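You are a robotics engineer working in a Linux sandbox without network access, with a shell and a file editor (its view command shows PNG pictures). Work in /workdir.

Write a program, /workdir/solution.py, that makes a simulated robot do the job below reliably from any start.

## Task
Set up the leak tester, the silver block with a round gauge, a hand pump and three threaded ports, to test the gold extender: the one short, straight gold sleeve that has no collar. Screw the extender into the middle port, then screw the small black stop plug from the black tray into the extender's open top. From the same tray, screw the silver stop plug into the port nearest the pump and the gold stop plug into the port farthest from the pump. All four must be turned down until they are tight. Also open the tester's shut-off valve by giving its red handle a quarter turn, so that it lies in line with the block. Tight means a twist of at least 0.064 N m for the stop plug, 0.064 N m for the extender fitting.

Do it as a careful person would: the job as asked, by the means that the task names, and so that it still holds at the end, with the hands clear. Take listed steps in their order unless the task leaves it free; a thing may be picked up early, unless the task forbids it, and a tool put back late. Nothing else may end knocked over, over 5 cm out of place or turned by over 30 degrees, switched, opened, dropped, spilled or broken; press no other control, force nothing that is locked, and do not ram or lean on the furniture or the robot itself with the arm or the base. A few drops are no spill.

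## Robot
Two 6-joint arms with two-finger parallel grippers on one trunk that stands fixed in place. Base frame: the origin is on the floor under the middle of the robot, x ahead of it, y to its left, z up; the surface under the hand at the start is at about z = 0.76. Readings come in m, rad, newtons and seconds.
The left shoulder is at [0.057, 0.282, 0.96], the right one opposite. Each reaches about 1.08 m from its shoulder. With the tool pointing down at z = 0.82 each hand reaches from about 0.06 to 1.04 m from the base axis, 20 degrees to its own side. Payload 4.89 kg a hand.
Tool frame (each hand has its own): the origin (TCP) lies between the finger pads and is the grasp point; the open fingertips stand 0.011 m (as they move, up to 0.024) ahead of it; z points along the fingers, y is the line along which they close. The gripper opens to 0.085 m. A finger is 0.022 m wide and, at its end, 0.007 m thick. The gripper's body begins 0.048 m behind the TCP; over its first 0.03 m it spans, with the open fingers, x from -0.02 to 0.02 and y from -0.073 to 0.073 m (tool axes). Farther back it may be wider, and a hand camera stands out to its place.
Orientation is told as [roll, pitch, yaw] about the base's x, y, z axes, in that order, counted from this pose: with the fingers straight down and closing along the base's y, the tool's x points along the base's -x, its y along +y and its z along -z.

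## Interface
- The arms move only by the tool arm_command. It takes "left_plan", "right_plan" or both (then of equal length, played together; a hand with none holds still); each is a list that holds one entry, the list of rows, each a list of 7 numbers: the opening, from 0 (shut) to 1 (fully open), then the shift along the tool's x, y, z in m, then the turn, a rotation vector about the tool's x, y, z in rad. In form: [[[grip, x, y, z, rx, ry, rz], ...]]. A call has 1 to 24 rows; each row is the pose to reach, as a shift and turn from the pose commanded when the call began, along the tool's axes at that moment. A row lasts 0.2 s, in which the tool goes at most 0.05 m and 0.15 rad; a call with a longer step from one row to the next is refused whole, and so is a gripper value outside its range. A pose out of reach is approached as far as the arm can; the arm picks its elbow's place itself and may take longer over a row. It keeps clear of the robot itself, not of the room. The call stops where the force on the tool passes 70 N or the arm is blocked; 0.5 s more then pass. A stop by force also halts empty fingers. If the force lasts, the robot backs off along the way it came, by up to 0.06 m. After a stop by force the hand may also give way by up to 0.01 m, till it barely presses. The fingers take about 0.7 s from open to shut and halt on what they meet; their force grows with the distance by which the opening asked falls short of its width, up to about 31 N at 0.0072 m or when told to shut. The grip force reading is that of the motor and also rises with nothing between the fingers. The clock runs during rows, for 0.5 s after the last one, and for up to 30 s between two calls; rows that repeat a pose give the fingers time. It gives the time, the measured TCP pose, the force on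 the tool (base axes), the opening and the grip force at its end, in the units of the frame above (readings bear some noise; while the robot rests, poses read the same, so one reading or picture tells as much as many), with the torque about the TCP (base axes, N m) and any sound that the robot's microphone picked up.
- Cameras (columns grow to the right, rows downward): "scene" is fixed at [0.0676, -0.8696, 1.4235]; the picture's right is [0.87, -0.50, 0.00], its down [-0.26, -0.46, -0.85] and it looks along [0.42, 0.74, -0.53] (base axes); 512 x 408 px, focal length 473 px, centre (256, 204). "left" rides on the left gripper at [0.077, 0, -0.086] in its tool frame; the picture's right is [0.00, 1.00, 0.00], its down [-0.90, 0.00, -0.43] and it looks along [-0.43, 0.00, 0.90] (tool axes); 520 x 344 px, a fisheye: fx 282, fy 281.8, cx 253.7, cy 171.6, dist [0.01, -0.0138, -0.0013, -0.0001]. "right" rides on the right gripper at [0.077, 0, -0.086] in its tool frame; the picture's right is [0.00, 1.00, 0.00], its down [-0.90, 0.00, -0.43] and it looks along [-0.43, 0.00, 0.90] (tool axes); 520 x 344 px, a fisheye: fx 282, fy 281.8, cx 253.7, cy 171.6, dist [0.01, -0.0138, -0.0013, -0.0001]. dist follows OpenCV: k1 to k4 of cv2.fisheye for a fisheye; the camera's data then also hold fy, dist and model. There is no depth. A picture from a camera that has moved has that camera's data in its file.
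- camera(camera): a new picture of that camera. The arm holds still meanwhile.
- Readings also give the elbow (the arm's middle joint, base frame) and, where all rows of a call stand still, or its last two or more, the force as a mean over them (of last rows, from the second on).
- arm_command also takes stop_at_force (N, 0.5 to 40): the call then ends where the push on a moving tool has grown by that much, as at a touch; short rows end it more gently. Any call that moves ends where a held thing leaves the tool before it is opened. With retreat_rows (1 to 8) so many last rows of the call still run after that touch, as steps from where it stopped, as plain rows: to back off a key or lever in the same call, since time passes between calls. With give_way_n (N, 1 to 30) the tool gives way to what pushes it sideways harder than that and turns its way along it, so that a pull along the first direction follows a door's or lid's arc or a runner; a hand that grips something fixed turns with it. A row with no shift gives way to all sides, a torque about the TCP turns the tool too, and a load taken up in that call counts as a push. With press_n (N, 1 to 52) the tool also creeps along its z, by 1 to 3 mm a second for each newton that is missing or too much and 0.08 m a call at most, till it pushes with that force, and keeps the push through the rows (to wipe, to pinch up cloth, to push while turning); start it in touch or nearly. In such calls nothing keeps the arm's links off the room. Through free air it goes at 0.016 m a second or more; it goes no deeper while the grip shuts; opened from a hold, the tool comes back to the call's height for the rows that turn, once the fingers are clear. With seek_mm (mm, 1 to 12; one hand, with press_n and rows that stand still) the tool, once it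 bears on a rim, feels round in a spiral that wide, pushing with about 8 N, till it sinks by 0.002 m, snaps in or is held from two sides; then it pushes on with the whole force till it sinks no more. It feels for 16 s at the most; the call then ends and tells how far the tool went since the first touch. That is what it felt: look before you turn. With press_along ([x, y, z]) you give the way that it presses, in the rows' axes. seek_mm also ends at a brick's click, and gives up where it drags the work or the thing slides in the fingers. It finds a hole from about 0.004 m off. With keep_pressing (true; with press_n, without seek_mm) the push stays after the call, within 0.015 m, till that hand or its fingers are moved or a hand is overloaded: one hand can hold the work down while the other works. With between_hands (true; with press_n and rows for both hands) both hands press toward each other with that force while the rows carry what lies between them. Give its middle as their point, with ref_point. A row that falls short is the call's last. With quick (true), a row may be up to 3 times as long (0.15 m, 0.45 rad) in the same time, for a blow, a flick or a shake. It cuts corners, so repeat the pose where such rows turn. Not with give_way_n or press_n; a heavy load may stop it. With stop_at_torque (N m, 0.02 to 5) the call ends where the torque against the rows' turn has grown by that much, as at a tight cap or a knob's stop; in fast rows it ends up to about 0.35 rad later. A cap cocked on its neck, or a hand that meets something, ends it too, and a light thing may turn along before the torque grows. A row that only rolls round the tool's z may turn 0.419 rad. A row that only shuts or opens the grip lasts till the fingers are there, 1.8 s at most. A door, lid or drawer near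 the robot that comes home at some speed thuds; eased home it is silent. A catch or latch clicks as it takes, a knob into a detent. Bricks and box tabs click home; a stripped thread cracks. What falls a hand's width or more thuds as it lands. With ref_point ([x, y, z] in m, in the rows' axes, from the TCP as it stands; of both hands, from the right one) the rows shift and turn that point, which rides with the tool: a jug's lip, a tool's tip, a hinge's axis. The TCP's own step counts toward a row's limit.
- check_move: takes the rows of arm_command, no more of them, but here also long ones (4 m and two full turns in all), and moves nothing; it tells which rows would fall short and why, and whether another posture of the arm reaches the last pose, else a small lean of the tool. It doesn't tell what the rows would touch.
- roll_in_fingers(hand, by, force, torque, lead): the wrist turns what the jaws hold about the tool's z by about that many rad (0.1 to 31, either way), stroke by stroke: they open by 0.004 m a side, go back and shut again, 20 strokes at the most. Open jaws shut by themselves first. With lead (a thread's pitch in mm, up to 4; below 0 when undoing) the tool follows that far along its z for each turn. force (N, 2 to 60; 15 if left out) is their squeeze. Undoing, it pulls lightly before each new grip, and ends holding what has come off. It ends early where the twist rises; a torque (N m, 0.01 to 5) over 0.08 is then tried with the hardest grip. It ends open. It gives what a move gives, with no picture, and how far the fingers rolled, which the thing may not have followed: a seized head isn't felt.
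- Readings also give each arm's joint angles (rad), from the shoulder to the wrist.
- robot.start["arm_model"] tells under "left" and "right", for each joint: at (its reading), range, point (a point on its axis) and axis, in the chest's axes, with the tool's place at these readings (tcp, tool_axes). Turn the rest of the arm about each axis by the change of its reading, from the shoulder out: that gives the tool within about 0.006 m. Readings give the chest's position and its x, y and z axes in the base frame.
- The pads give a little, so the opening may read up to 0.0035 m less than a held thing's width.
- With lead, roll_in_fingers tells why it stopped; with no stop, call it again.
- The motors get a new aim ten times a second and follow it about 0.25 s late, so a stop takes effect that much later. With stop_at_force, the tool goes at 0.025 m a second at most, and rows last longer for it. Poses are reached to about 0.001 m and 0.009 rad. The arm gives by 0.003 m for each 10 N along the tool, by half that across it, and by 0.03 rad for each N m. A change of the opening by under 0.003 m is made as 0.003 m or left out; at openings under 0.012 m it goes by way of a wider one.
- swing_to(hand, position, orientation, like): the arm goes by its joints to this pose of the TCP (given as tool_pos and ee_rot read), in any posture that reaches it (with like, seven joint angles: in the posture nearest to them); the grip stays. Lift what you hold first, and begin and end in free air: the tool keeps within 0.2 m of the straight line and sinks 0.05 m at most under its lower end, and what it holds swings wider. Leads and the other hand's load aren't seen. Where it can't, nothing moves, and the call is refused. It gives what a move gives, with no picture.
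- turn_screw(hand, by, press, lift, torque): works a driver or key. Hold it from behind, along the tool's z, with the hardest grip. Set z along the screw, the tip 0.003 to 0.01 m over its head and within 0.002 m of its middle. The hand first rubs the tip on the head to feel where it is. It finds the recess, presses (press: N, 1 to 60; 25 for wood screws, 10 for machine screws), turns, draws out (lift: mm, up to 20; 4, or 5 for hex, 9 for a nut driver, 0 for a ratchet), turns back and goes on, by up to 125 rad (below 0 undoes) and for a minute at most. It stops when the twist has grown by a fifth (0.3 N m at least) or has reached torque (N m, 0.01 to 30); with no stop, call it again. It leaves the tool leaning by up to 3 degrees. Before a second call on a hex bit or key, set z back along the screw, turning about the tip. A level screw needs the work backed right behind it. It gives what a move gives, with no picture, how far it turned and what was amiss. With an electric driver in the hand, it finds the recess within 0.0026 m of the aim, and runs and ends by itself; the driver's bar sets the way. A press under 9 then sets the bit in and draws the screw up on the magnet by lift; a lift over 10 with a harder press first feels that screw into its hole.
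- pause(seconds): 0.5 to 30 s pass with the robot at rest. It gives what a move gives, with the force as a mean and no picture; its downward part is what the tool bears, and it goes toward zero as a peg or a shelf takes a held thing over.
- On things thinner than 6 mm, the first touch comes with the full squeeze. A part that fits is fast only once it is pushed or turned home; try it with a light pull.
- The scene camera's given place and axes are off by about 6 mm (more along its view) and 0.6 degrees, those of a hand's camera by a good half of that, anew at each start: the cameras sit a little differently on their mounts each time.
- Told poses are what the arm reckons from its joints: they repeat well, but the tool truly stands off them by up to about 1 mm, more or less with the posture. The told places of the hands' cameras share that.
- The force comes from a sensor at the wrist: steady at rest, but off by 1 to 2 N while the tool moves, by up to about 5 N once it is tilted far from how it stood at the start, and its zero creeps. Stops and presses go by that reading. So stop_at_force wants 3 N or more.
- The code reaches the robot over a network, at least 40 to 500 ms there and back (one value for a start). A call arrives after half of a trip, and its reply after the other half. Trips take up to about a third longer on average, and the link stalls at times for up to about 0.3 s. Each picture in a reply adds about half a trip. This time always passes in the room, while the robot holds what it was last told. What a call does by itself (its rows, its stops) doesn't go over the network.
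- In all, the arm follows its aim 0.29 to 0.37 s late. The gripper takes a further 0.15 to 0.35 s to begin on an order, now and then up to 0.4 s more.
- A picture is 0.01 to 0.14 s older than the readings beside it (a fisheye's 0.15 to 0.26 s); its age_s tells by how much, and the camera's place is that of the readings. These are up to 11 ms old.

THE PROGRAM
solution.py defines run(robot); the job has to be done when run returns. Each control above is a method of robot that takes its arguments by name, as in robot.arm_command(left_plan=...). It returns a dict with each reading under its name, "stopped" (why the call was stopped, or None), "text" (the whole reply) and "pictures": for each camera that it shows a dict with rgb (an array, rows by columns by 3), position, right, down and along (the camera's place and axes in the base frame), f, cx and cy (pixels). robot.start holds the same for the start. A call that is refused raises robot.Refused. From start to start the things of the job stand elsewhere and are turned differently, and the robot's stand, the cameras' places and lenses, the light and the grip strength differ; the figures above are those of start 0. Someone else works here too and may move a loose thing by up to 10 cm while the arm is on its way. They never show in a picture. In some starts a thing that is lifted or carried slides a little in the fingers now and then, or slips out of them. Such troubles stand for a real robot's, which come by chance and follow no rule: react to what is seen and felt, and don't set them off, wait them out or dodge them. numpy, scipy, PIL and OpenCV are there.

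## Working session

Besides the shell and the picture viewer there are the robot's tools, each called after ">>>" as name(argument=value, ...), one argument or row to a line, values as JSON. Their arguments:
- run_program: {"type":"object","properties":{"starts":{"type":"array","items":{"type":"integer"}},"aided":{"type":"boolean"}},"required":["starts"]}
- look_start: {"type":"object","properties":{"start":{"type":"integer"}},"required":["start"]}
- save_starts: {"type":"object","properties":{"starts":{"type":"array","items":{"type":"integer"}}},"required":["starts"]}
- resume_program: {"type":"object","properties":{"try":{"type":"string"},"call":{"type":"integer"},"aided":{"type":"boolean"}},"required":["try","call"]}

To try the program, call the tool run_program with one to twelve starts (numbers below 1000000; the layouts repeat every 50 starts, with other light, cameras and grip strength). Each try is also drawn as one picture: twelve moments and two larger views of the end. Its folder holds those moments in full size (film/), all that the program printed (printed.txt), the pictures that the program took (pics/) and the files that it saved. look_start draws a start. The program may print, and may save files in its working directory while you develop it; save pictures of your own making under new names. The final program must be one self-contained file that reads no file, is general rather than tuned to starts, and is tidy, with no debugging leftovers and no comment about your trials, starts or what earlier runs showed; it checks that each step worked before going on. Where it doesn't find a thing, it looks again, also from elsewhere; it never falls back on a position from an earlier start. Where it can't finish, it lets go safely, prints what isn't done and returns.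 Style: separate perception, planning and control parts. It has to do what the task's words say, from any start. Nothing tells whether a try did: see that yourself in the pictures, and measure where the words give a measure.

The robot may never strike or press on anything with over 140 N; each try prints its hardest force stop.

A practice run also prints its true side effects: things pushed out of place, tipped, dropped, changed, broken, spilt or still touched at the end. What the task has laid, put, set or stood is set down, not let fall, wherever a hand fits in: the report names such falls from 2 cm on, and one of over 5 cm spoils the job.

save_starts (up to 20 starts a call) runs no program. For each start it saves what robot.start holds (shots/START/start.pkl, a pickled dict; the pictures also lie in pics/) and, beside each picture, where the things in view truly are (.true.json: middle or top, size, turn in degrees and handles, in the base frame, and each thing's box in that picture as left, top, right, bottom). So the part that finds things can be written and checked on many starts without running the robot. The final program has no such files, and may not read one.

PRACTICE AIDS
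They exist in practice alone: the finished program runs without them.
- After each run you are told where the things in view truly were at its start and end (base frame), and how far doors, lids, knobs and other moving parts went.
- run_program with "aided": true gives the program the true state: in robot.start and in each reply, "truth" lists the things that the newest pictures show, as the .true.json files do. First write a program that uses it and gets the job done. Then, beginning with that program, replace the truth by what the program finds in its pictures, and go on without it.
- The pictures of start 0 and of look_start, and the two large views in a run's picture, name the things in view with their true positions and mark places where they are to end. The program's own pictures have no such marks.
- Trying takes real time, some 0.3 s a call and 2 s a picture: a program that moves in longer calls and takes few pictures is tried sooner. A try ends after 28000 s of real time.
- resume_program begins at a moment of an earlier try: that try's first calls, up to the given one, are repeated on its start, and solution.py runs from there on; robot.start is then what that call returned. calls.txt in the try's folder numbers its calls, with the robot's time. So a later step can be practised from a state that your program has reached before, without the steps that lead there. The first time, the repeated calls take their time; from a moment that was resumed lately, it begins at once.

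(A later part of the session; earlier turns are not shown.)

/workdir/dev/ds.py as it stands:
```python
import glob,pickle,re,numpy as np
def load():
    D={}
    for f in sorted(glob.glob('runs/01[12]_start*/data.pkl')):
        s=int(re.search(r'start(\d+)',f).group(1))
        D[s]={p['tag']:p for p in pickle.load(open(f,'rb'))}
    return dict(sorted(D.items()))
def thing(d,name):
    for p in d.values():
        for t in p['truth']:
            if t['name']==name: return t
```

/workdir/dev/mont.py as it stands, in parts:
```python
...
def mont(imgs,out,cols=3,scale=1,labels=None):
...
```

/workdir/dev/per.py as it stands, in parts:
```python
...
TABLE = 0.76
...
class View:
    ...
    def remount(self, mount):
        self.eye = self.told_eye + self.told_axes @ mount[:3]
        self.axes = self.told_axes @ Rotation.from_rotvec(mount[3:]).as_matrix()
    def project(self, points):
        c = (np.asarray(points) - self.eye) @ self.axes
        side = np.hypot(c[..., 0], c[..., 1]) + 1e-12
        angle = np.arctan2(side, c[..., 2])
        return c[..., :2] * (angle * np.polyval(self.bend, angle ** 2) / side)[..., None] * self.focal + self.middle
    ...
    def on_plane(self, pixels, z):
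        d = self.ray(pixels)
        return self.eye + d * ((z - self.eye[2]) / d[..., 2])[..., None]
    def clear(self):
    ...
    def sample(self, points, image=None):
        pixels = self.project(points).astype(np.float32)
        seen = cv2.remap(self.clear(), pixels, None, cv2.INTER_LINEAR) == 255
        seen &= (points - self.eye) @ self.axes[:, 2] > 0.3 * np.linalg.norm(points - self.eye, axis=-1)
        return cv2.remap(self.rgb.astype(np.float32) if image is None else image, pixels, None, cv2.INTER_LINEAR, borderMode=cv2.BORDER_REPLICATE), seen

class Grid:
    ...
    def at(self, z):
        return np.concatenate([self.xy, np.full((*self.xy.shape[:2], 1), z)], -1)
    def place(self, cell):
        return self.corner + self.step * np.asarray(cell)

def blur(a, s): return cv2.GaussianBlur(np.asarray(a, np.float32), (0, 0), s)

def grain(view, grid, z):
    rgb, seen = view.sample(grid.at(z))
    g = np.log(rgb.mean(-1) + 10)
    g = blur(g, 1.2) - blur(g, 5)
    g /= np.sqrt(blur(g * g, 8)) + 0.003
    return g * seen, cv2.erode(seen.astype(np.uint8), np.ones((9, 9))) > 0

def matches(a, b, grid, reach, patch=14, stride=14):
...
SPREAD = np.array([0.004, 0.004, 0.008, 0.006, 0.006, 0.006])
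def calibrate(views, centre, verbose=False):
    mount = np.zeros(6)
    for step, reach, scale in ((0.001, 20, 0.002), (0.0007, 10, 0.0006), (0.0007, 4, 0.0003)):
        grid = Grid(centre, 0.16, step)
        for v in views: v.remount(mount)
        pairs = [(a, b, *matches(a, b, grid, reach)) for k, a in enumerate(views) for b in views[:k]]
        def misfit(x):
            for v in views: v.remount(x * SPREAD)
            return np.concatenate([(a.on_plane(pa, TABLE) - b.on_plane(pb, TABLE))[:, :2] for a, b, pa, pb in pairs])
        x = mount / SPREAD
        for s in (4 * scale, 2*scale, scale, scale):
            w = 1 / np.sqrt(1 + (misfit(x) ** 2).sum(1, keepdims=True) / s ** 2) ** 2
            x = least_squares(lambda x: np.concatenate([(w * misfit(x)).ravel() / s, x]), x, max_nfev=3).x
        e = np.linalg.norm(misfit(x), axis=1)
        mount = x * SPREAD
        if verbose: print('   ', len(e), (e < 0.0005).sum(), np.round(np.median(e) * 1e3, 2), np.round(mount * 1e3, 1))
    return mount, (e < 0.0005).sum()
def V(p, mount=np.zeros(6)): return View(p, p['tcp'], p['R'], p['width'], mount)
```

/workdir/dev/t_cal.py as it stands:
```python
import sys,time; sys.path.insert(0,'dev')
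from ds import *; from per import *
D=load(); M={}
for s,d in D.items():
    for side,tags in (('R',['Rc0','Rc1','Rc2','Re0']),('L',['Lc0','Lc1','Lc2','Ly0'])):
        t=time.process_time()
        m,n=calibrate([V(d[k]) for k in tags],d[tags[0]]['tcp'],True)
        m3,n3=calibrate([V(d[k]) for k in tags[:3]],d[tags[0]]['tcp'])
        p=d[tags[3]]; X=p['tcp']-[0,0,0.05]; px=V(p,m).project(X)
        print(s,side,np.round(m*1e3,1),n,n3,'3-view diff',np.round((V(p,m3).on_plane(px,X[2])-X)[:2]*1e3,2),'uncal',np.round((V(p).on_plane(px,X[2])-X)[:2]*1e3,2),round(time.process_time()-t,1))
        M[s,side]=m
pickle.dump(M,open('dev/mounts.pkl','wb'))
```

```bash
cd /workdir && python3 - <<'EOF'
s=open('dev/per.py').read()
a=s.index('def calibrate'); b=s.index('def V(p')
s=s[:a]+'''def calibrate(views, centre, verbose=False):
    mount = np.zeros(6)
    for step, reach, scale in ((0.001, 20, 1.5), (0.0007, 8, 0.6), (0.0007, 4, 0.4)):
        grid = Grid(centre, 0.16, step)
        for v in views: v.remount(mount)
        pairs = [(a, b, *matches(a, b, grid, reach)) for k, a in enumerate(views) for b in views[:k]]
        def misfit(x):
            for v in views: v.remount(x * SPREAD)
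            return np.concatenate([b.project(a.on_plane(pa, TABLE)) - pb for a, b, pa, pb in pairs])
        x = mount / SPREAD
        for s in (4 * scale, 2*scale, scale, scale, scale, scale):
            w = 1 / (1 + (misfit(x) ** 2).sum(1, keepdims=True) / (2*s) ** 2)
            x = least_squares(lambda x: np.concatenate([(w * misfit(x)).ravel() / s, 3*x]), x, method='lm', max_nfev=30).x
        e = np.linalg.norm(misfit(x), axis=1)
        mount = x * SPREAD
        if verbose: print('   ', len(e), (e < 0.7).sum(), np.round(np.median(e), 2), np.round(mount * 1e3, 1))
    calibrate.pairs = pairs
    return mount, (e < 0.7).sum()
'''+s[b:]
open('dev/per.py','w').write(s)
EOF
sed -i 's/,True)/,False)/' dev/t_cal.py; python3 dev/t_cal.py
```

```text
0 R [ 1.  -1.   1.7 -2.8 -2.4 -1.8] 1033 755 3-view diff [ 0.83 -0.07] uncal [ 0.81 -0.68] 4.1
0 L [ 1.8 -1.3 16.3 -2.8 -3.1 -3.6] 1083 520 3-view diff [ 3.68 -0.06] uncal [ 2.57 -1.48] 4.1
6 R [ 3.9  0.6  2.2  5.6 -8.4 -5.4] 1467 819 3-view diff [ 0.33 -0.36] uncal [ 0.42 -2.73] 4.2
6 L [1.5 1.1 6.1 9.6 1.3 6.8] 896 449 3-view diff [1.82 0.06] uncal [ 1.   -1.68] 4.1
9 R [-2.1  3.3 -4.  -6.5  6.   3.2] 946 55 3-view diff [-4.7   0.48] uncal [-5.1   1.11] 3.7
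9 L [ 1.6  2.3  1.5 -3.5 -3.3 -1.4] 984 545 3-view diff [0.3 0. ] uncal [-3.18 -1.06] 4.0
11 R [ 0.  -2.2  7.9 -2.9  0.3  0.3] 1072 468 3-view diff [2.1  0.04] uncal [ 2.8  -0.06] 3.9
11 L [-0.5  0.6 -4.2  0.7 -3.1 -1.9] 1035 537 3-view diff [-0.04 -0.03] uncal [-0.85  0.94] 3.9
15 R [ 2.1 -2.6 -2.6 -5.4  3.4  2.3] 1071 545 3-view diff [ 1.03 -0.06] uncal [ 1.79 -2.56] 4.1
15 L [ 4.6 -3.4 -1.9 -9.3 -4.6  5.7] 788 395 3-view diff [-0.26  0.25] uncal [ 2.08 -3.74] 4.2
20 R [-0.3 -0.5 -1.1 -2.1  2.8  1.4] 218 91 3-view diff [-0.15  0.18] uncal [ 0.13 -0.17] 3.9
20 L [ 0.7 -0.9  4.4 -8.  -3.   7.5] 468 244 3-view diff [0.89 0.37] uncal [ 0.03 -0.2 ] 4.0
25 R [ 1.1 -2.3 -4.8  1.2  0.7  0.8] 1631 844 3-view diff [-0.34  0.18] uncal [ 2.44 -1.17] 3.9
25 L [ 0.4  0.   5.7  3.8 -4.   5.4] 284 170 3-view diff [0.99 0.3 ] uncal [1.13 0.31] 3.7
27 R [ 0.1  1.2  1.1 -7.1  0.2 -0.2] 447 229 3-view diff [0.01 0.34] uncal [-2.57 -0.1 ] 3.7
27 L [ 2.2  2.1 -1.8  3.6 -2.5 -0.1] 450 217 3-view diff [-0.3   0.07] uncal [-1.92 -1.77] 3.8
29 R [-0.7 -4.8 10.6 -8.4  1.3  0.5] 383 142 3-view diff [ 2.72 -0.08] uncal [5.37 0.56] 4.1
29 L [-2.   5.2  3.6 -2.6  3.6 -2.9] 775 391 3-view diff [ 0.27 -0.1 ] uncal [-6.09  1.51] 3.8
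32 R [ 2.   2.4 -4.2  4.1  2.8  0.9] 1142 555 3-view diff [-0.59  0.33] uncal [-2.22 -2.37] 3.9
32 L [ 2.2  1.6 -1.2  5.8 -4.9  4.4] 401 203 3-view diff [-0.4   0.35] uncal [-0.91 -1.41] 3.9
35 R [-1.4  0.7 -5.9 -5.8  7.8  3.8] 601 385 3-view diff [-0.94  0.06] uncal [-2.28  0.16] 4.0
35 L [ 2.6  2.   1.9  0.1 -5.9 -3.7] 404 194 3-view diff [ 0.55 -0.11] uncal [-2.11 -1.74] 3.9
39 R [-4.7  1.5  3.2 -4.2  3.4  1.1] 1346 683 3-view diff [1.4  0.32] uncal [-2.19  4.26] 3.9
39 L [ 2.4  1.4 -3.9  0.3 -1.5 -0.1] 1174 640 3-view diff [-0.3   0.06] uncal [-1.81 -2.12] 3.8
```

```bash
cd /workdir && cat > /tmp/a.py <<'EOF'
import sys,time; sys.path.insert(0,'dev')
from ds import *; from per import *; from mont import mont
D=load(); ims=[]
for s,side in ((29,'R'),(25,'L'),(20,'R')):
    d=D[s]; tags=['Rc0','Rc1','Rc2','Re0'] if side=='R' else ['Lc0','Lc1','Lc2','Ly0']
    vs=[V(d[k]) for k in tags]
    m,n=calibrate(vs,d[tags[0]]['tcp'],True)
    g=Grid(d[tags[0]]['tcp'],0.16,0.0007)
    for k in (0,2,3):
        a,b,pa,pb=calibrate.pairs[k]
        A,ok=grain(a,g,TABLE); B,ok=grain(b,g,TABLE)
        if k==0: ims.append(np.clip(np.stack([A,B,B],-1)*45+128,0,255).astype(np.uint8))
        im=np.clip(a.sample(g.at(TABLE))[0]*1.5*(0.4+0.6*a.sample(g.at(TABLE))[1][...,None]),0,255).astype(np.uint8)
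        xa=(a.on_plane(pa,TABLE)[:,:2]-g.corner)/g.step; xb=(b.on_plane(pb,TABLE)[:,:2]-g.corner)/g.step
        for p,q in zip(xa,xb):
            q=p+(q-p)*4
            cv2.line(im,(int(p[1]),int(p[0])),(int(q[1]),int(q[0])),(0,255,0)); cv2.circle(im,(int(p[1]),int(p[0])),1,(255,255,255))
        ims.append(im)
mont(ims,'v/m.png',4,1)
EOF
python3 /tmp/a.py
```

```text
    829 134 2.06 [-0.8 -3.8 10.2 -4.2  1.5  0.8]
    1933 358 1.83 [-0.8 -4.8  9.8 -8.2  1.8  0.8]
    1478 383 1.44 [-0.7 -4.8 10.6 -8.4  1.3  0.5]
    733 97 2.08 [-0.4 -0.6  6.9  2.3 -0.3  1.2]
    1215 269 1.56 [ 0.2 -0.   6.   3.7 -3.1  4.7]
    947 284 1.09 [ 0.4  0.   5.7  3.8 -4.   5.4]
    758 189 1.33 [-0.1 -0.6  1.3 -0.7  2.8  1.4]
    870 213 1.38 [-0.4 -0.7 -0.8 -2.6  3.6  1.8]
    620 218 0.99 [-0.3 -0.5 -1.1 -2.1  2.8  1.4]
```

View /workdir/v/m.png

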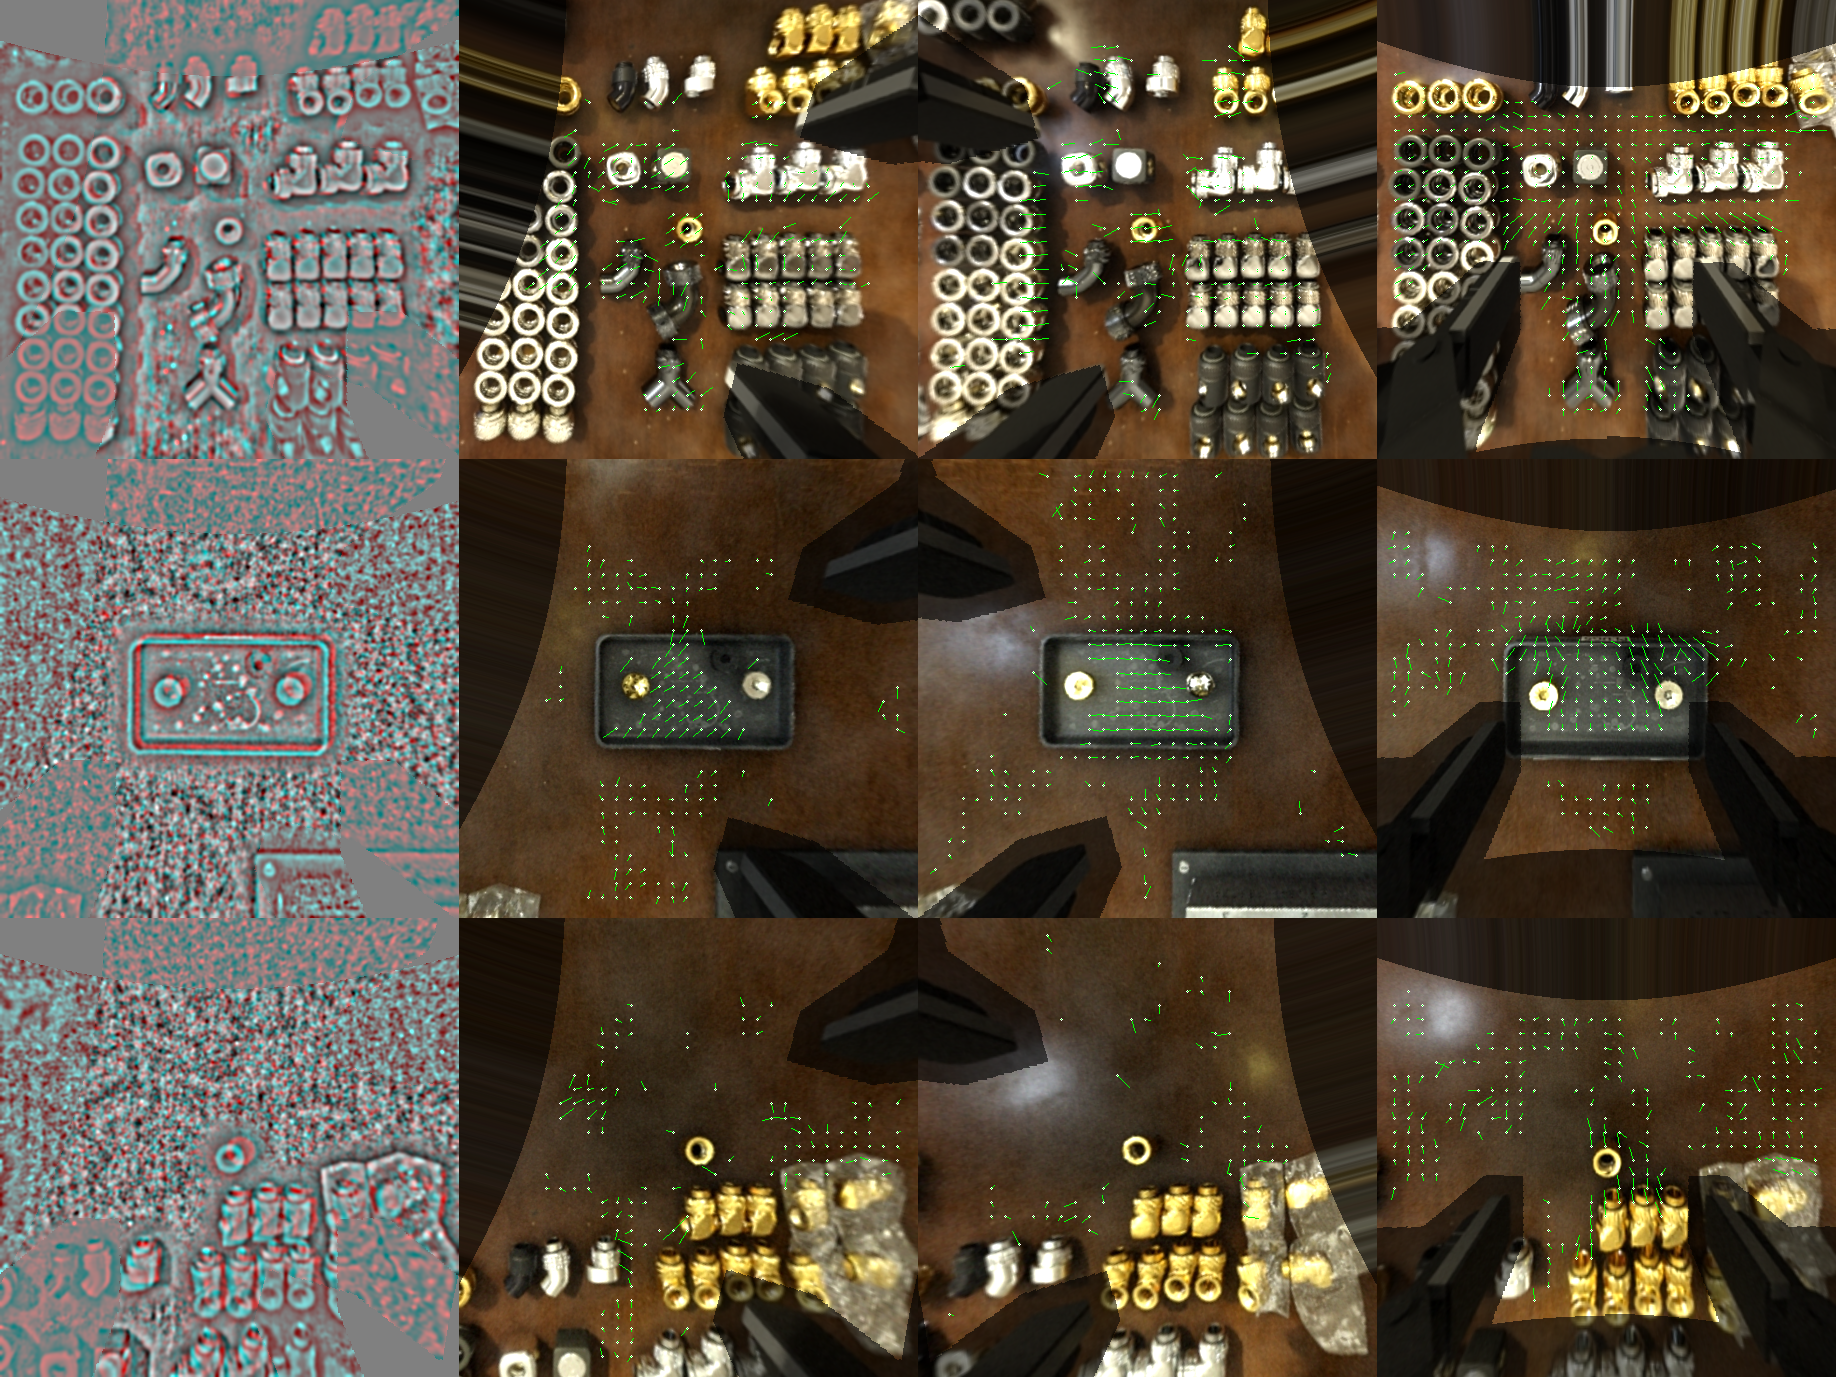

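```bash
cd /workdir
cat > /tmp/a.py <<'EOF'
import sys,time; sys.path.insert(0,'dev')
from ds import *; from per import *; from mont import mont
D=load(); M=pickle.load(open('dev/mounts.pkl','rb')); ims=[]; lab=[]
for s,d in D.items():
    E=thing(d,'extender fitting')['centre']; P=d['Rs0']['P']
    for tag,c,z in [('Rs1' if 'Rs1' in d else 'Rs0',E,.78),('Rc0',E,.78),('Rc1',E,.78),('Rc2',E,.78),('Re0',E,.78),('Re1',E,.78),('Lt0',P,.801),('Lt1',P,.801),('Lp2',P,.801),('Lp2',P+[0,.046,0],.801),('Lp1',P+[0,.046,0],.801),
        ('Lc0',P+[-.166,-.085,0],.775),('Ly0',P+[-.166,-.085,0],.775),('Ly2',P+[-.166,-.085,0],.775),('Ly2',P+[-.15,-.065,0],.775),('Ly0',P+[-.148,-.144,0],.775)]:
        v=V(d[tag],M[s,tag[0]]); g=Grid(c,0.0175,0.0003)
        im=v.sample(g.at(z))[0]
        im=255*(im/255)**0.7
        if abs(c[0]-P[0]+.166)<1e-6: im=im*2.2
        im=np.clip(im,0,255).astype(np.uint8); im[58,58]=(0,255,0)
        ims.append(im); lab.append(f'{s}{tag}')
mont(ims,'v/m.png',16,1,lab)
EOF
python3 /tmp/a.py
```

```text
(no output)
```

View /workdir/v/m.png

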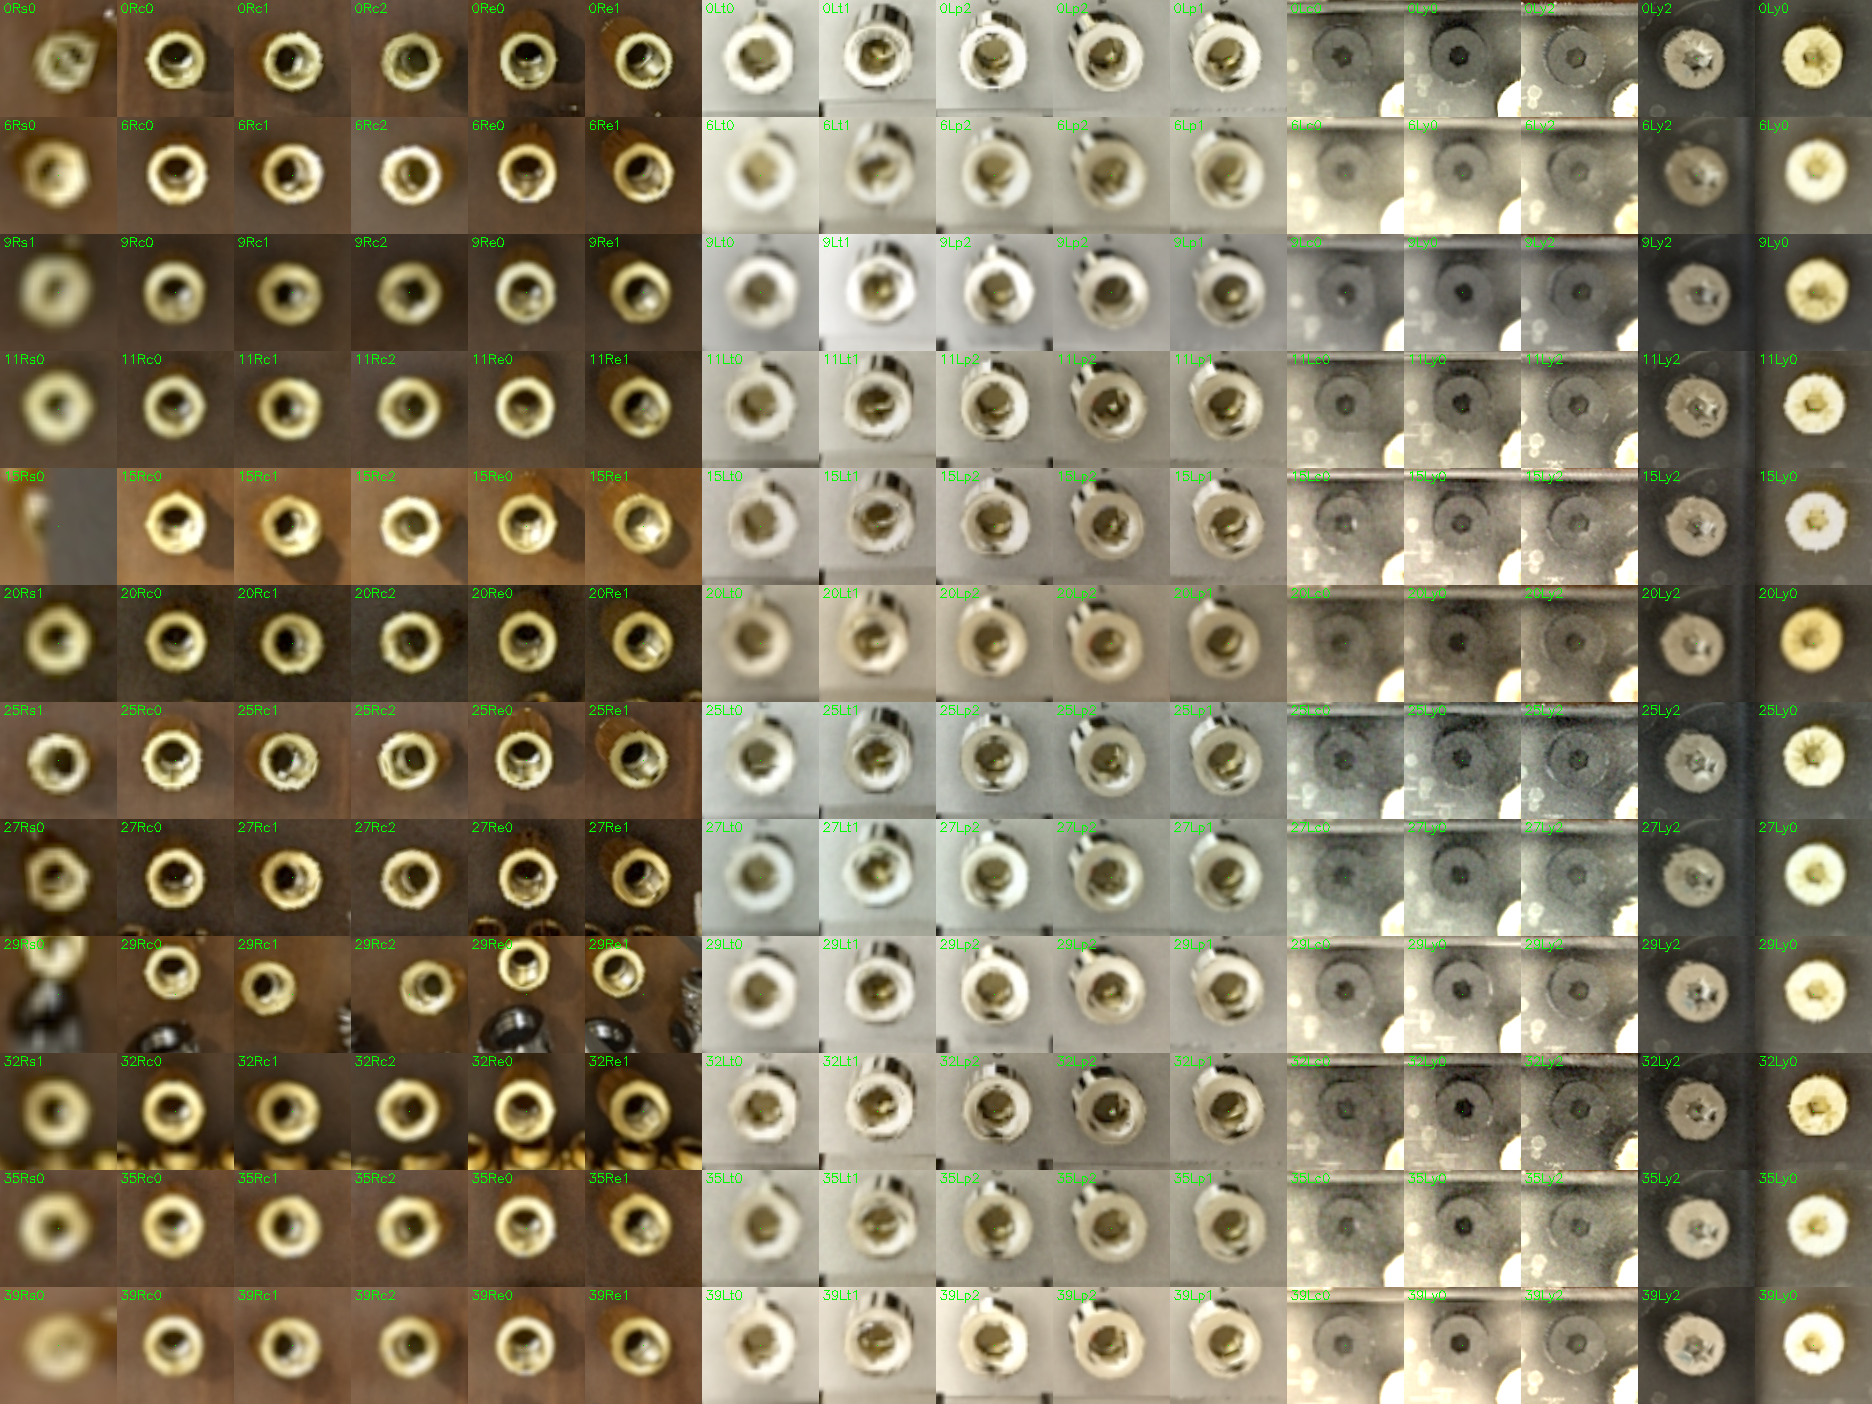

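```bash
cd /workdir && cat > /tmp/a.py <<'EOF'
import sys,time; sys.path.insert(0,'dev')
from ds import *; from per import *; from mont import mont
D=load(); M=pickle.load(open('dev/mounts.pkl','rb')); ims=[]; lab=[]
s=0; d=D[s]; P=d['Rs0']['P']
for tag,z,c in (('Lt0',.792,P+[.02,.04,0]),('Lt0',.766,P+[.02,.04,0]),('Ls0',.766,P+[.02,.04,0]),('Lc0',.774,P+[-.14,-.1,0])):
    v=V(d[tag],M[s,tag[0]]); g=Grid(c,(0.08,0.15),0.000333333)
    im=np.clip(255*(v.sample(g.at(z))[0]/255)**0.7,0,255).astype(np.uint8)
    for x in np.arange(-.24,.121,.02):
        for y in np.arange(-.24,.2,.02):
            q=(P[:2]+[x,y]-g.corner)/g.step
            cv2.circle(im,(int(round(q[1])),int(round(q[0]))),3 if abs(x)<1e-6 or abs(y)<1e-6 or abs(x+.14)<1e-6 or abs(y+.1)<1e-6 else 1,(0,255,0),-1)
    ims.append(im); lab.append(f'{tag} {z}')
mont(ims,'v/m.png',2,1,lab)
ims=[];lab=[]
for s,d in D.items():
    P=d['Rs0']['P']
    for tag in ['Ls0']:
        v=V(d[tag]); g=Grid((.52,.15),(0.36,0.38),0.0017)
        im,ok=v.sample(g.at(.78)); im=np.clip(255*(im/255)**0.7*(.4+.6*ok[...,None]),0,255).astype(np.uint8)
        ims.append(im); lab.append(f'{s}{tag}')
mont(ims,'v/m2.png',4,1,lab)
EOF
python3 /tmp/a.py
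```

```text
(no output)
```

View /workdir/v/m.png

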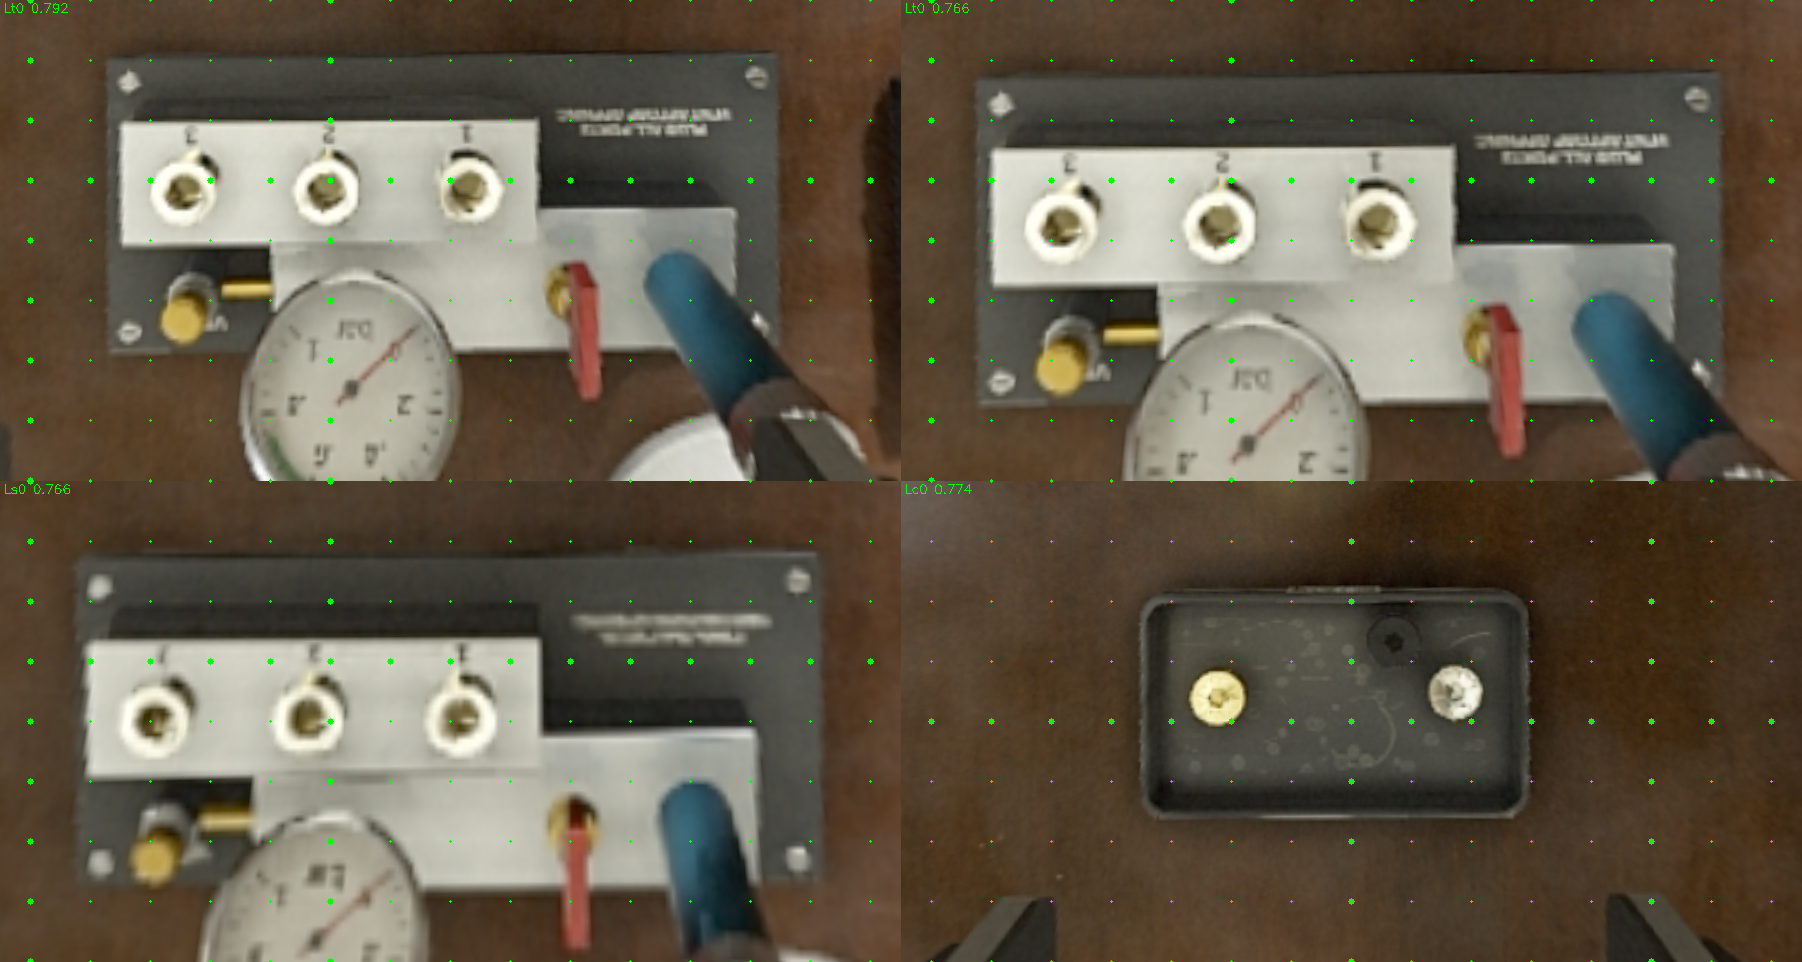

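View /workdir/v/m2.png

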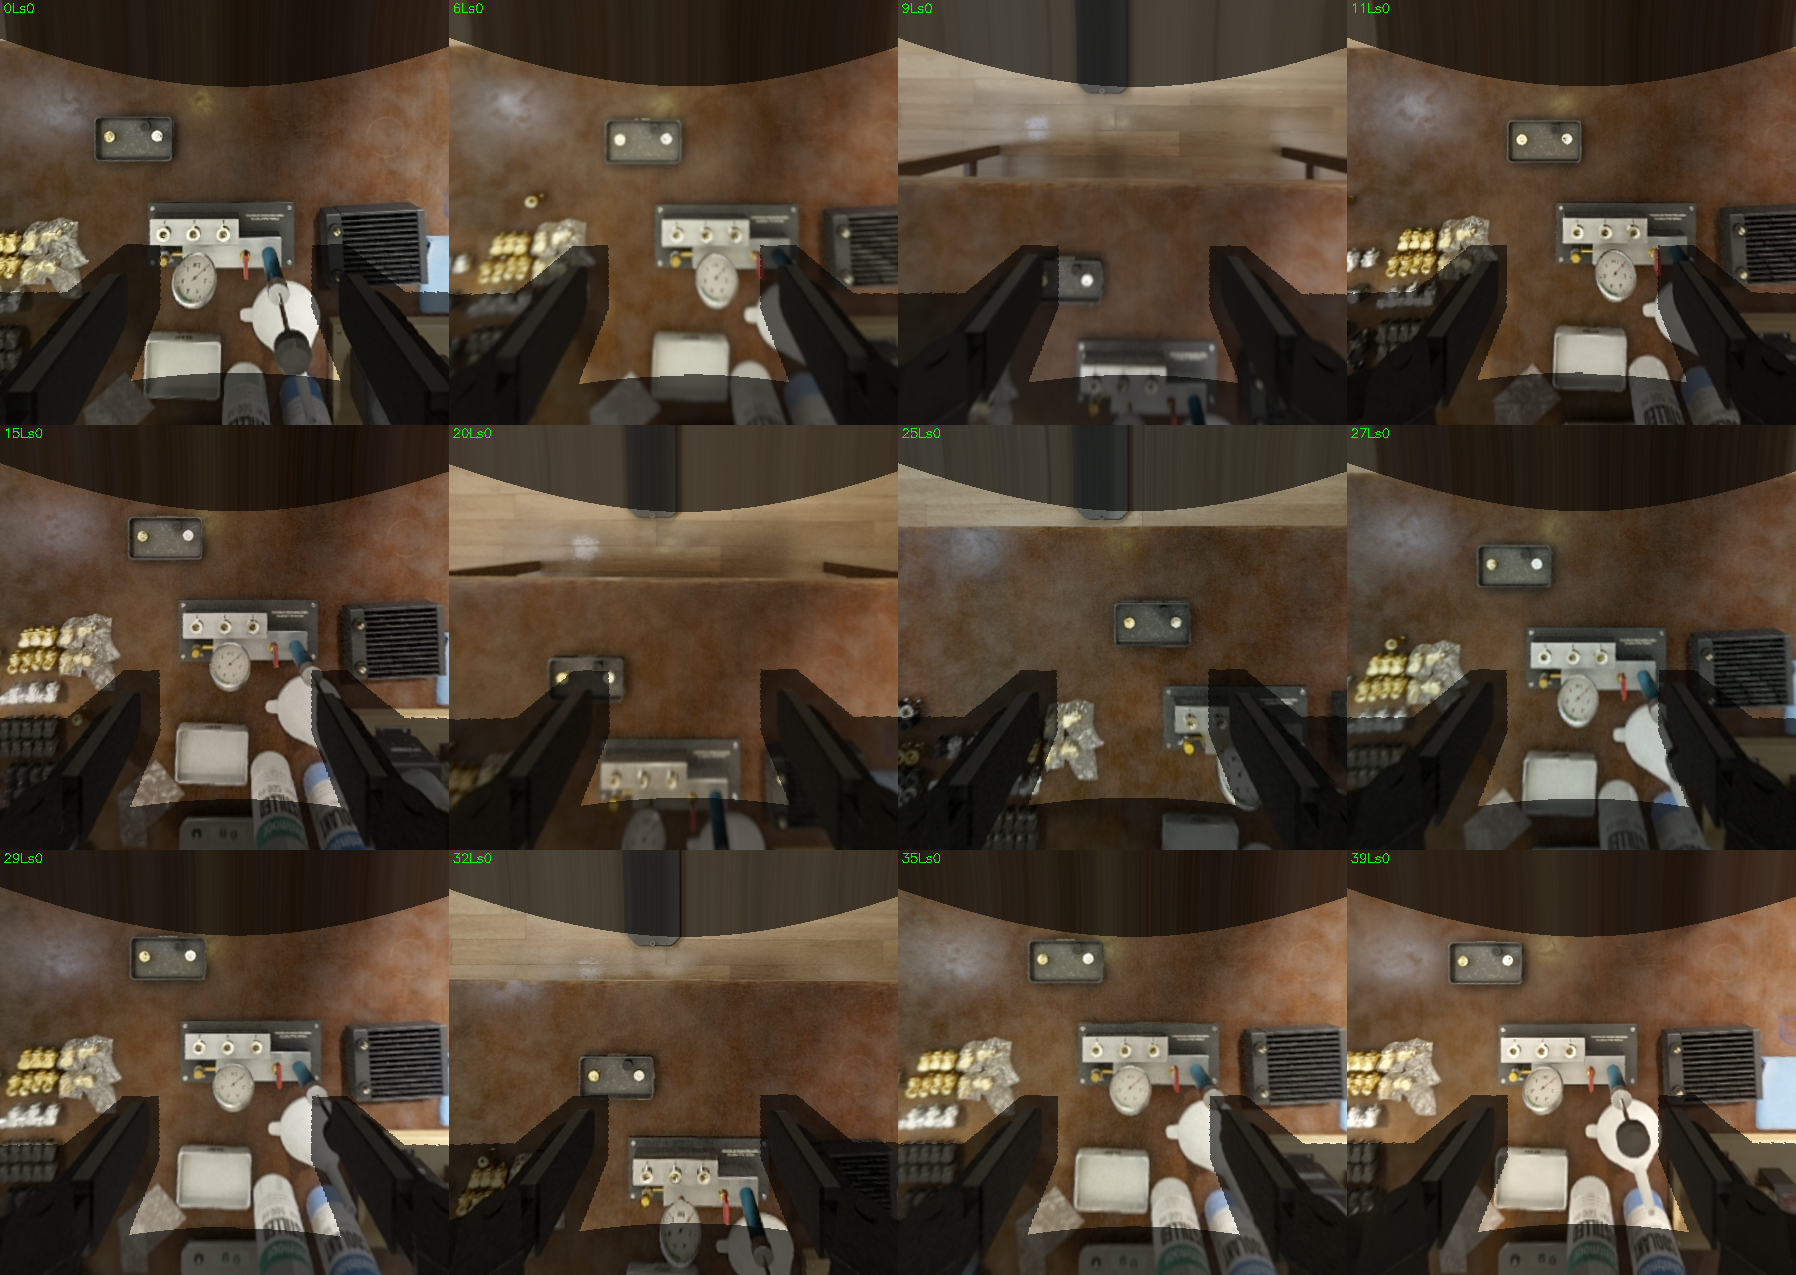

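```bash
cd /workdir && cat >> dev/per.py <<'EOF'

def turned(yaw):
    return np.array([[np.cos(yaw), -np.sin(yaw)], [np.sin(yaw), np.cos(yaw)]])
def lightness(rgb): return np.log(rgb.mean(-1) + 10)
def redness(rgb): return np.log((rgb[..., 0] + 6) / (rgb[..., 1:].mean(-1) + 6))
def yellowness(rgb): return 1.5 * rgb[..., 1] - 0.5 * rgb[..., 0] - rgb[..., 2]

def match_stencil(view, image, high, low, centre, half, step, yaws, floor):
    margin = int(np.linalg.norm(np.vstack([high, low])[:, :2], axis=1).max() / step) + 2
    grid = Grid(centre, np.asarray(half) + margin * step, step)
    rows, cols = np.array(grid.xy.shape[:2]) - 2 * margin
    layers = {}
    for z in {p[2] for p in [*high, *low]}:
        f, seen = view.sample(grid.at(z), image)
        layers[z] = np.stack([seen, f * seen, f * f * seen]).astype(np.float32)
    def moments(points, yaw):
        cells = np.round(np.array(points)[:, :2] @ turned(yaw).T / step).astype(int) + margin
        n, s, ss = sum(layers[p[2]][:, i:i + rows, j:j + cols] for p, (i, j) in zip(points, cells))
        mean = s / (n + 1e-6)
        return n > 0.7 * len(points), mean, np.maximum(ss / (n + 1e-6) - mean ** 2, 0)
    best = (0.0, np.array(centre[:2]), 0.0)
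    for yaw in yaws:
        (ok1, m1, v1), (ok0, m0, v0) = moments(high, yaw), moments(low, yaw)
        score = (ok1 & ok0) * (m1 - m0) / (np.sqrt(v1 + v0) + floor)
        cell = np.unravel_index(score.argmax(), score.shape)
        if score[cell] > best[0]:
            best = (float(score[cell]), grid.place(np.add(cell, margin)), float(yaw))
    return best

T_BRIGHT = [(x, y, 0.792) for x in (-0.012, 0, 0.012) for y in (-0.063, -0.023, 0.023, 0.063)] + \
    [(x, y, 0.784) for x in (0.024, 0.048) for y in (0.045, 0.06, 0.097)] + [(0.018, 0.125, 0.784), (0.035, 0, 0.838)]
T_DARK = [(-0.029, y, 0.766) for y in np.arange(-0.065, 0.15, 0.021)] + [(0.002, y, 0.766) for y in (0.09, 0.12, 0.15)] + \
    [(0.03, 0.154, 0.766), (0.048, -0.076, 0.766), (0, -0.082, 0.792), (0.04, 0.118, 0.81)]
def find_tester(view):
    image = lightness(blur(view.rgb, 1.0))
    return match_stencil(view, image, T_BRIGHT, T_DARK, view.tcp + [0.08, 0, 0], (0.28, 0.32), 0.004, np.radians(np.arange(-180, 180, 5)), 0.1)

def outline(hx, hy, z, n=5):
    t = np.linspace(-0.8, 0.8, n)
    return [(s * hx, k * hy, z) for s in (-1, 1) for k in t] + [(k * hx, s * hy, z) for s in (-1, 1) for k in t]
def not_tray(view):
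    rgb = blur(view.rgb, 1.0)
    light = lightness(rgb); red = redness(rgb)
    return np.minimum(red + np.maximum(0, light - np.median(light) - 0.6), np.percentile(red[view.clear() > 0], 60)).astype(np.float32)
def find_tray(view):
    hx, hy = 0.038, 0.064
    return match_stencil(view, not_tray(view), outline(hx + 0.009, hy + 0.009, 0.767), outline(hx - 0.005, hy - 0.005, 0.767) + [(0, y, 0.767) for y in (-0.015, 0, 0.015)],
        view.tcp + [0.05, 0, 0], (0.26, 0.32), 0.004, np.radians(np.arange(-90, 90, 6)), 0.05)
def refine_tray(view, xy, yaw):
    hx, hy = 0.038, 0.064
    out = outline(hx + 0.0015, hy + 0.0015, 0.774, 15) + outline(hx + 0.0015, hy + 0.0015, 0.76, 15)
    ins = outline(hx - 0.0015, hy - 0.0015, 0.774, 15) + outline(hx - 0.0015, hy - 0.0015, 0.76, 15)
    return match_stencil(view, not_tray(view), out, ins, xy, 0.012, 0.0005, yaw + np.radians(np.arange(-7, 7.1, 1)), 1.0)
EOF
cat > dev/t_find.py <<'EOF'
import sys,time; sys.path.insert(0,'dev')
from ds import *; from per import *
D=load(); M=pickle.load(open('dev/mounts.pkl','rb'))
f=lambda r,c:'%4.1f %s %4.0f'%(r[0],np.round((r[1]-c[:2])*1e3).astype(int),np.degrees(r[2]))
for s,d in D.items():
    P=d['Rs0']['P']; Y=np.array(thing(d,'plug tray')['centre'])
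    t=time.process_time()
    print(s,'tester',*[f'| {tag} '+f(find_tester(V(d[tag])),P) for tag in ('Ls0','Ls1','Rs0','Lt0') if tag in d], round(time.process_time()-t,1))
    print(s,'tray  ',*[f'| {tag} '+f(find_tray(V(d[tag])),Y) for tag in ('Ls0','Ls1','Rc0','Lt1','Lc0') if tag in d],*['| fine '+f(refine_tray(V(d[tag],M[s,'L']),Y[:2]+[.004,-.003],0.05),Y) for tag in ('Lc0','Ly0','Lc1')])
EOF
python3 dev/t_find.py
```

```text
0 tester | Ls0  4.6 [-2 -3]   -5 | Rs0  1.6 [  1 -35]   20 | Lt0  3.5 [6 0]    5 0.3
0 tray   | Ls0  2.0 [ -7 -10]    0 | Rc0  0.8 [  26 -652]    6 | Lt1  1.5 [143 214]    0 | Lc0  1.4 [ 6 -1]    6 | fine  0.1 [-1 -1]   -0 | fine  0.1 [-1  0]    2 | fine  0.2 [-1 -1]   -0
6 tester | Ls0  3.6 [7 1]    0 | Rs0  1.8 [  13 -299]   15 | Lt0  3.4 [6 0]    0 0.3
6 tray   | Ls0  2.9 [ 2 -6]    0 | Rc0  1.8 [6 3]    0 | Lt1  1.3 [147 210]   -6 | Lc0  2.8 [6 0]    0 | fine  0.1 [-1  0]   -0 | fine  0.1 [-1  0]   -0 | fine  0.2 [-1 -1]   -0
9 tester | Ls0  1.4 [-399 -297] -170 | Ls1  4.2 [-3  3]    0 | Rs0  1.2 [-481 -161] -165 | Lt0  3.8 [-2  4]    0 0.4
9 tray   | Ls0  1.0 [16 24]   84 | Ls1  4.6 [-4  0]    0 | Rc0  1.0 [ 199 -145]  -78 | Lt1  1.2 [144 205]   -6 | Lc0  4.2 [-6  0]    0 | fine  0.1 [0 1]   -0 | fine  0.1 [0 1]   -0 | fine  0.2 [0 0]   -0
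11 tester | Ls0  3.6 [207  -7]  -15 | Rs0  1.6 [  36 -326]   40 | Lt0  3.4 [5 4]    0 0.3
11 tray   | Ls0  3.6 [-3 -2]    0 | Rc0  0.9 [  18 -508]  -12 | Lt1  1.3 [14 -3]  -12 | Lc0  3.6 [1 4]   -6 | fine  0.1 [-1  0]   -0 | fine  0.1 [-1  7]   -0 | fine  0.2 [-2 -1]   -0
15 tester | Ls0  3.5 [-3 -1]   -5 | Rs0  1.4 [  15 -301]   15 | Lt0  3.2 [6 0]    0 0.3
15 tray   | Ls0  3.7 [ 4 -8]    0 | Rc0  1.0 [ 325 -247]  -90 | Lt1  1.4 [15 -8]  -12 | Lc0  3.4 [ 2 -8]    0 | fine  0.2 [-1  0]   -0 | fine  0.1 [-2  0]   -0 | fine  0.2 [-1 -1]   -1
20 tester | Ls0  2.8 [ -5 -43]    0 | Ls1  3.7 [ 3 -2]    5 | Rs0  2.2 [  13 -331]   35 | Lt0  3.1 [-2  0]    0 0.4
20 tray   | Ls0  1.1 [-10  -2]  -24 | Ls1  1.9 [-2 -5]   -6 | Rc0  0.8 [ 147 -468]    6 | Lt1  1.1 [148 201]   -6 | Lc0  3.2 [3 0]   -6 | fine  0.1 [-1 -1]   -1 | fine  0.1 [ 0 -1]   -1 | fine  0.2 [ 0 -2]   -1
25 tester | Ls0  1.9 [   2 -239]  -55 | Ls1  2.4 [6 9]    0 | Rs0  1.6 [-231 -819]  -85 | Lt0  3.1 [2 4]    0 0.4
25 tray   | Ls0  4.0 [-3  2]    0 | Ls1  1.0 [186  82]    6 | Rc0  0.9 [ 167 -620]  -54 | Lt1  1.3 [142 209]    0 | Lc0  3.0 [-3  1]    0 | fine  0.1 [0 0]   -1 | fine  0.1 [0 1]   -0 | fine  0.2 [ 0 -1]   -0
27 tester | Ls0  4.1 [ 2 -1]    0 | Rs0  1.5 [   9 -300]   20 | Lt0  3.5 [6 0]    0 0.3
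27 tray   | Ls0  3.7 [-3  0]    0 | Rc0  1.1 [153  51]   84 | Lt1  1.5 [15 -3]  -12 | Lc0  3.7 [-3 -3]    0 | fine  0.1 [-1  0]   -0 | fine  0.1 [-1 -1]   -1 | fine  0.2 [ 0 -1]   -0
29 tester | Ls0  4.1 [-8  4]    0 | Rs0  1.5 [  27 -309]   30 | Lt0  3.8 [-7  4]    0 0.3
29 tray   | Ls0  3.5 [-5 -3]    0 | Rc0  2.0 [ 313 -431]  -90 | Lt1  1.2 [135 205]    0 | Lc0  3.8 [-7  1]    0 | fine  0.1 [-1  0]   -0 | fine  0.1 [-1  0]    1 | fine  0.2 [-1 -1]   -0
32 tester | Ls0  3.7 [ 5 -1]    0 | Ls1  3.9 [1 4]    0 | Rs0  1.6 [  67 -361]   65 | Lt0  3.3 [2 4]    0 0.4
32 tray   | Ls0  4.3 [0 0]    0 | Ls1  2.2 [ 4 -3]    0 | Rc0  1.0 [148  38]  -90 | Lt1  1.2 [146 201]   -6 | Lc0  3.6 [-2  0]    0 | fine  0.1 [-1  0]   -1 | fine  0.1 [-3  0]   -1 | fine  0.2 [0 0]   -0
35 tester | Ls0  3.6 [-3  3]    0 | Rs0  1.6 [  11 -301]   15 | Lt0  3.1 [-2  4]    0 0.3
35 tray   | Ls0  2.7 [ 0 -4]    0 | Rc0  1.0 [  10 -589]    0 | Lt1  1.2 [143 201]   -6 | Lc0  3.6 [-6  0]    0 | fine  0.1 [0 1]   -0 | fine  0.1 [1 1]   -0 | fine  0.2 [-1  0]   -0
39 tester | Ls0  3.5 [-3  1]   -5 | Rs0  1.6 [  11 -287]   10 | Lt0  3.1 [1 0]    0 0.3
39 tray   | Ls0  2.3 [ 0 -6]    0 | Rc0  1.1 [ 168 -613]  -66 | Lt1  1.1 [143 201]   -6 | Lc0  3.8 [2 0]   -6 | fine  0.1 [-1  0]   -0 | fine  0.1 [ 0 -1]   -0 | fine  0.2 [-1 -1]   -0
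```

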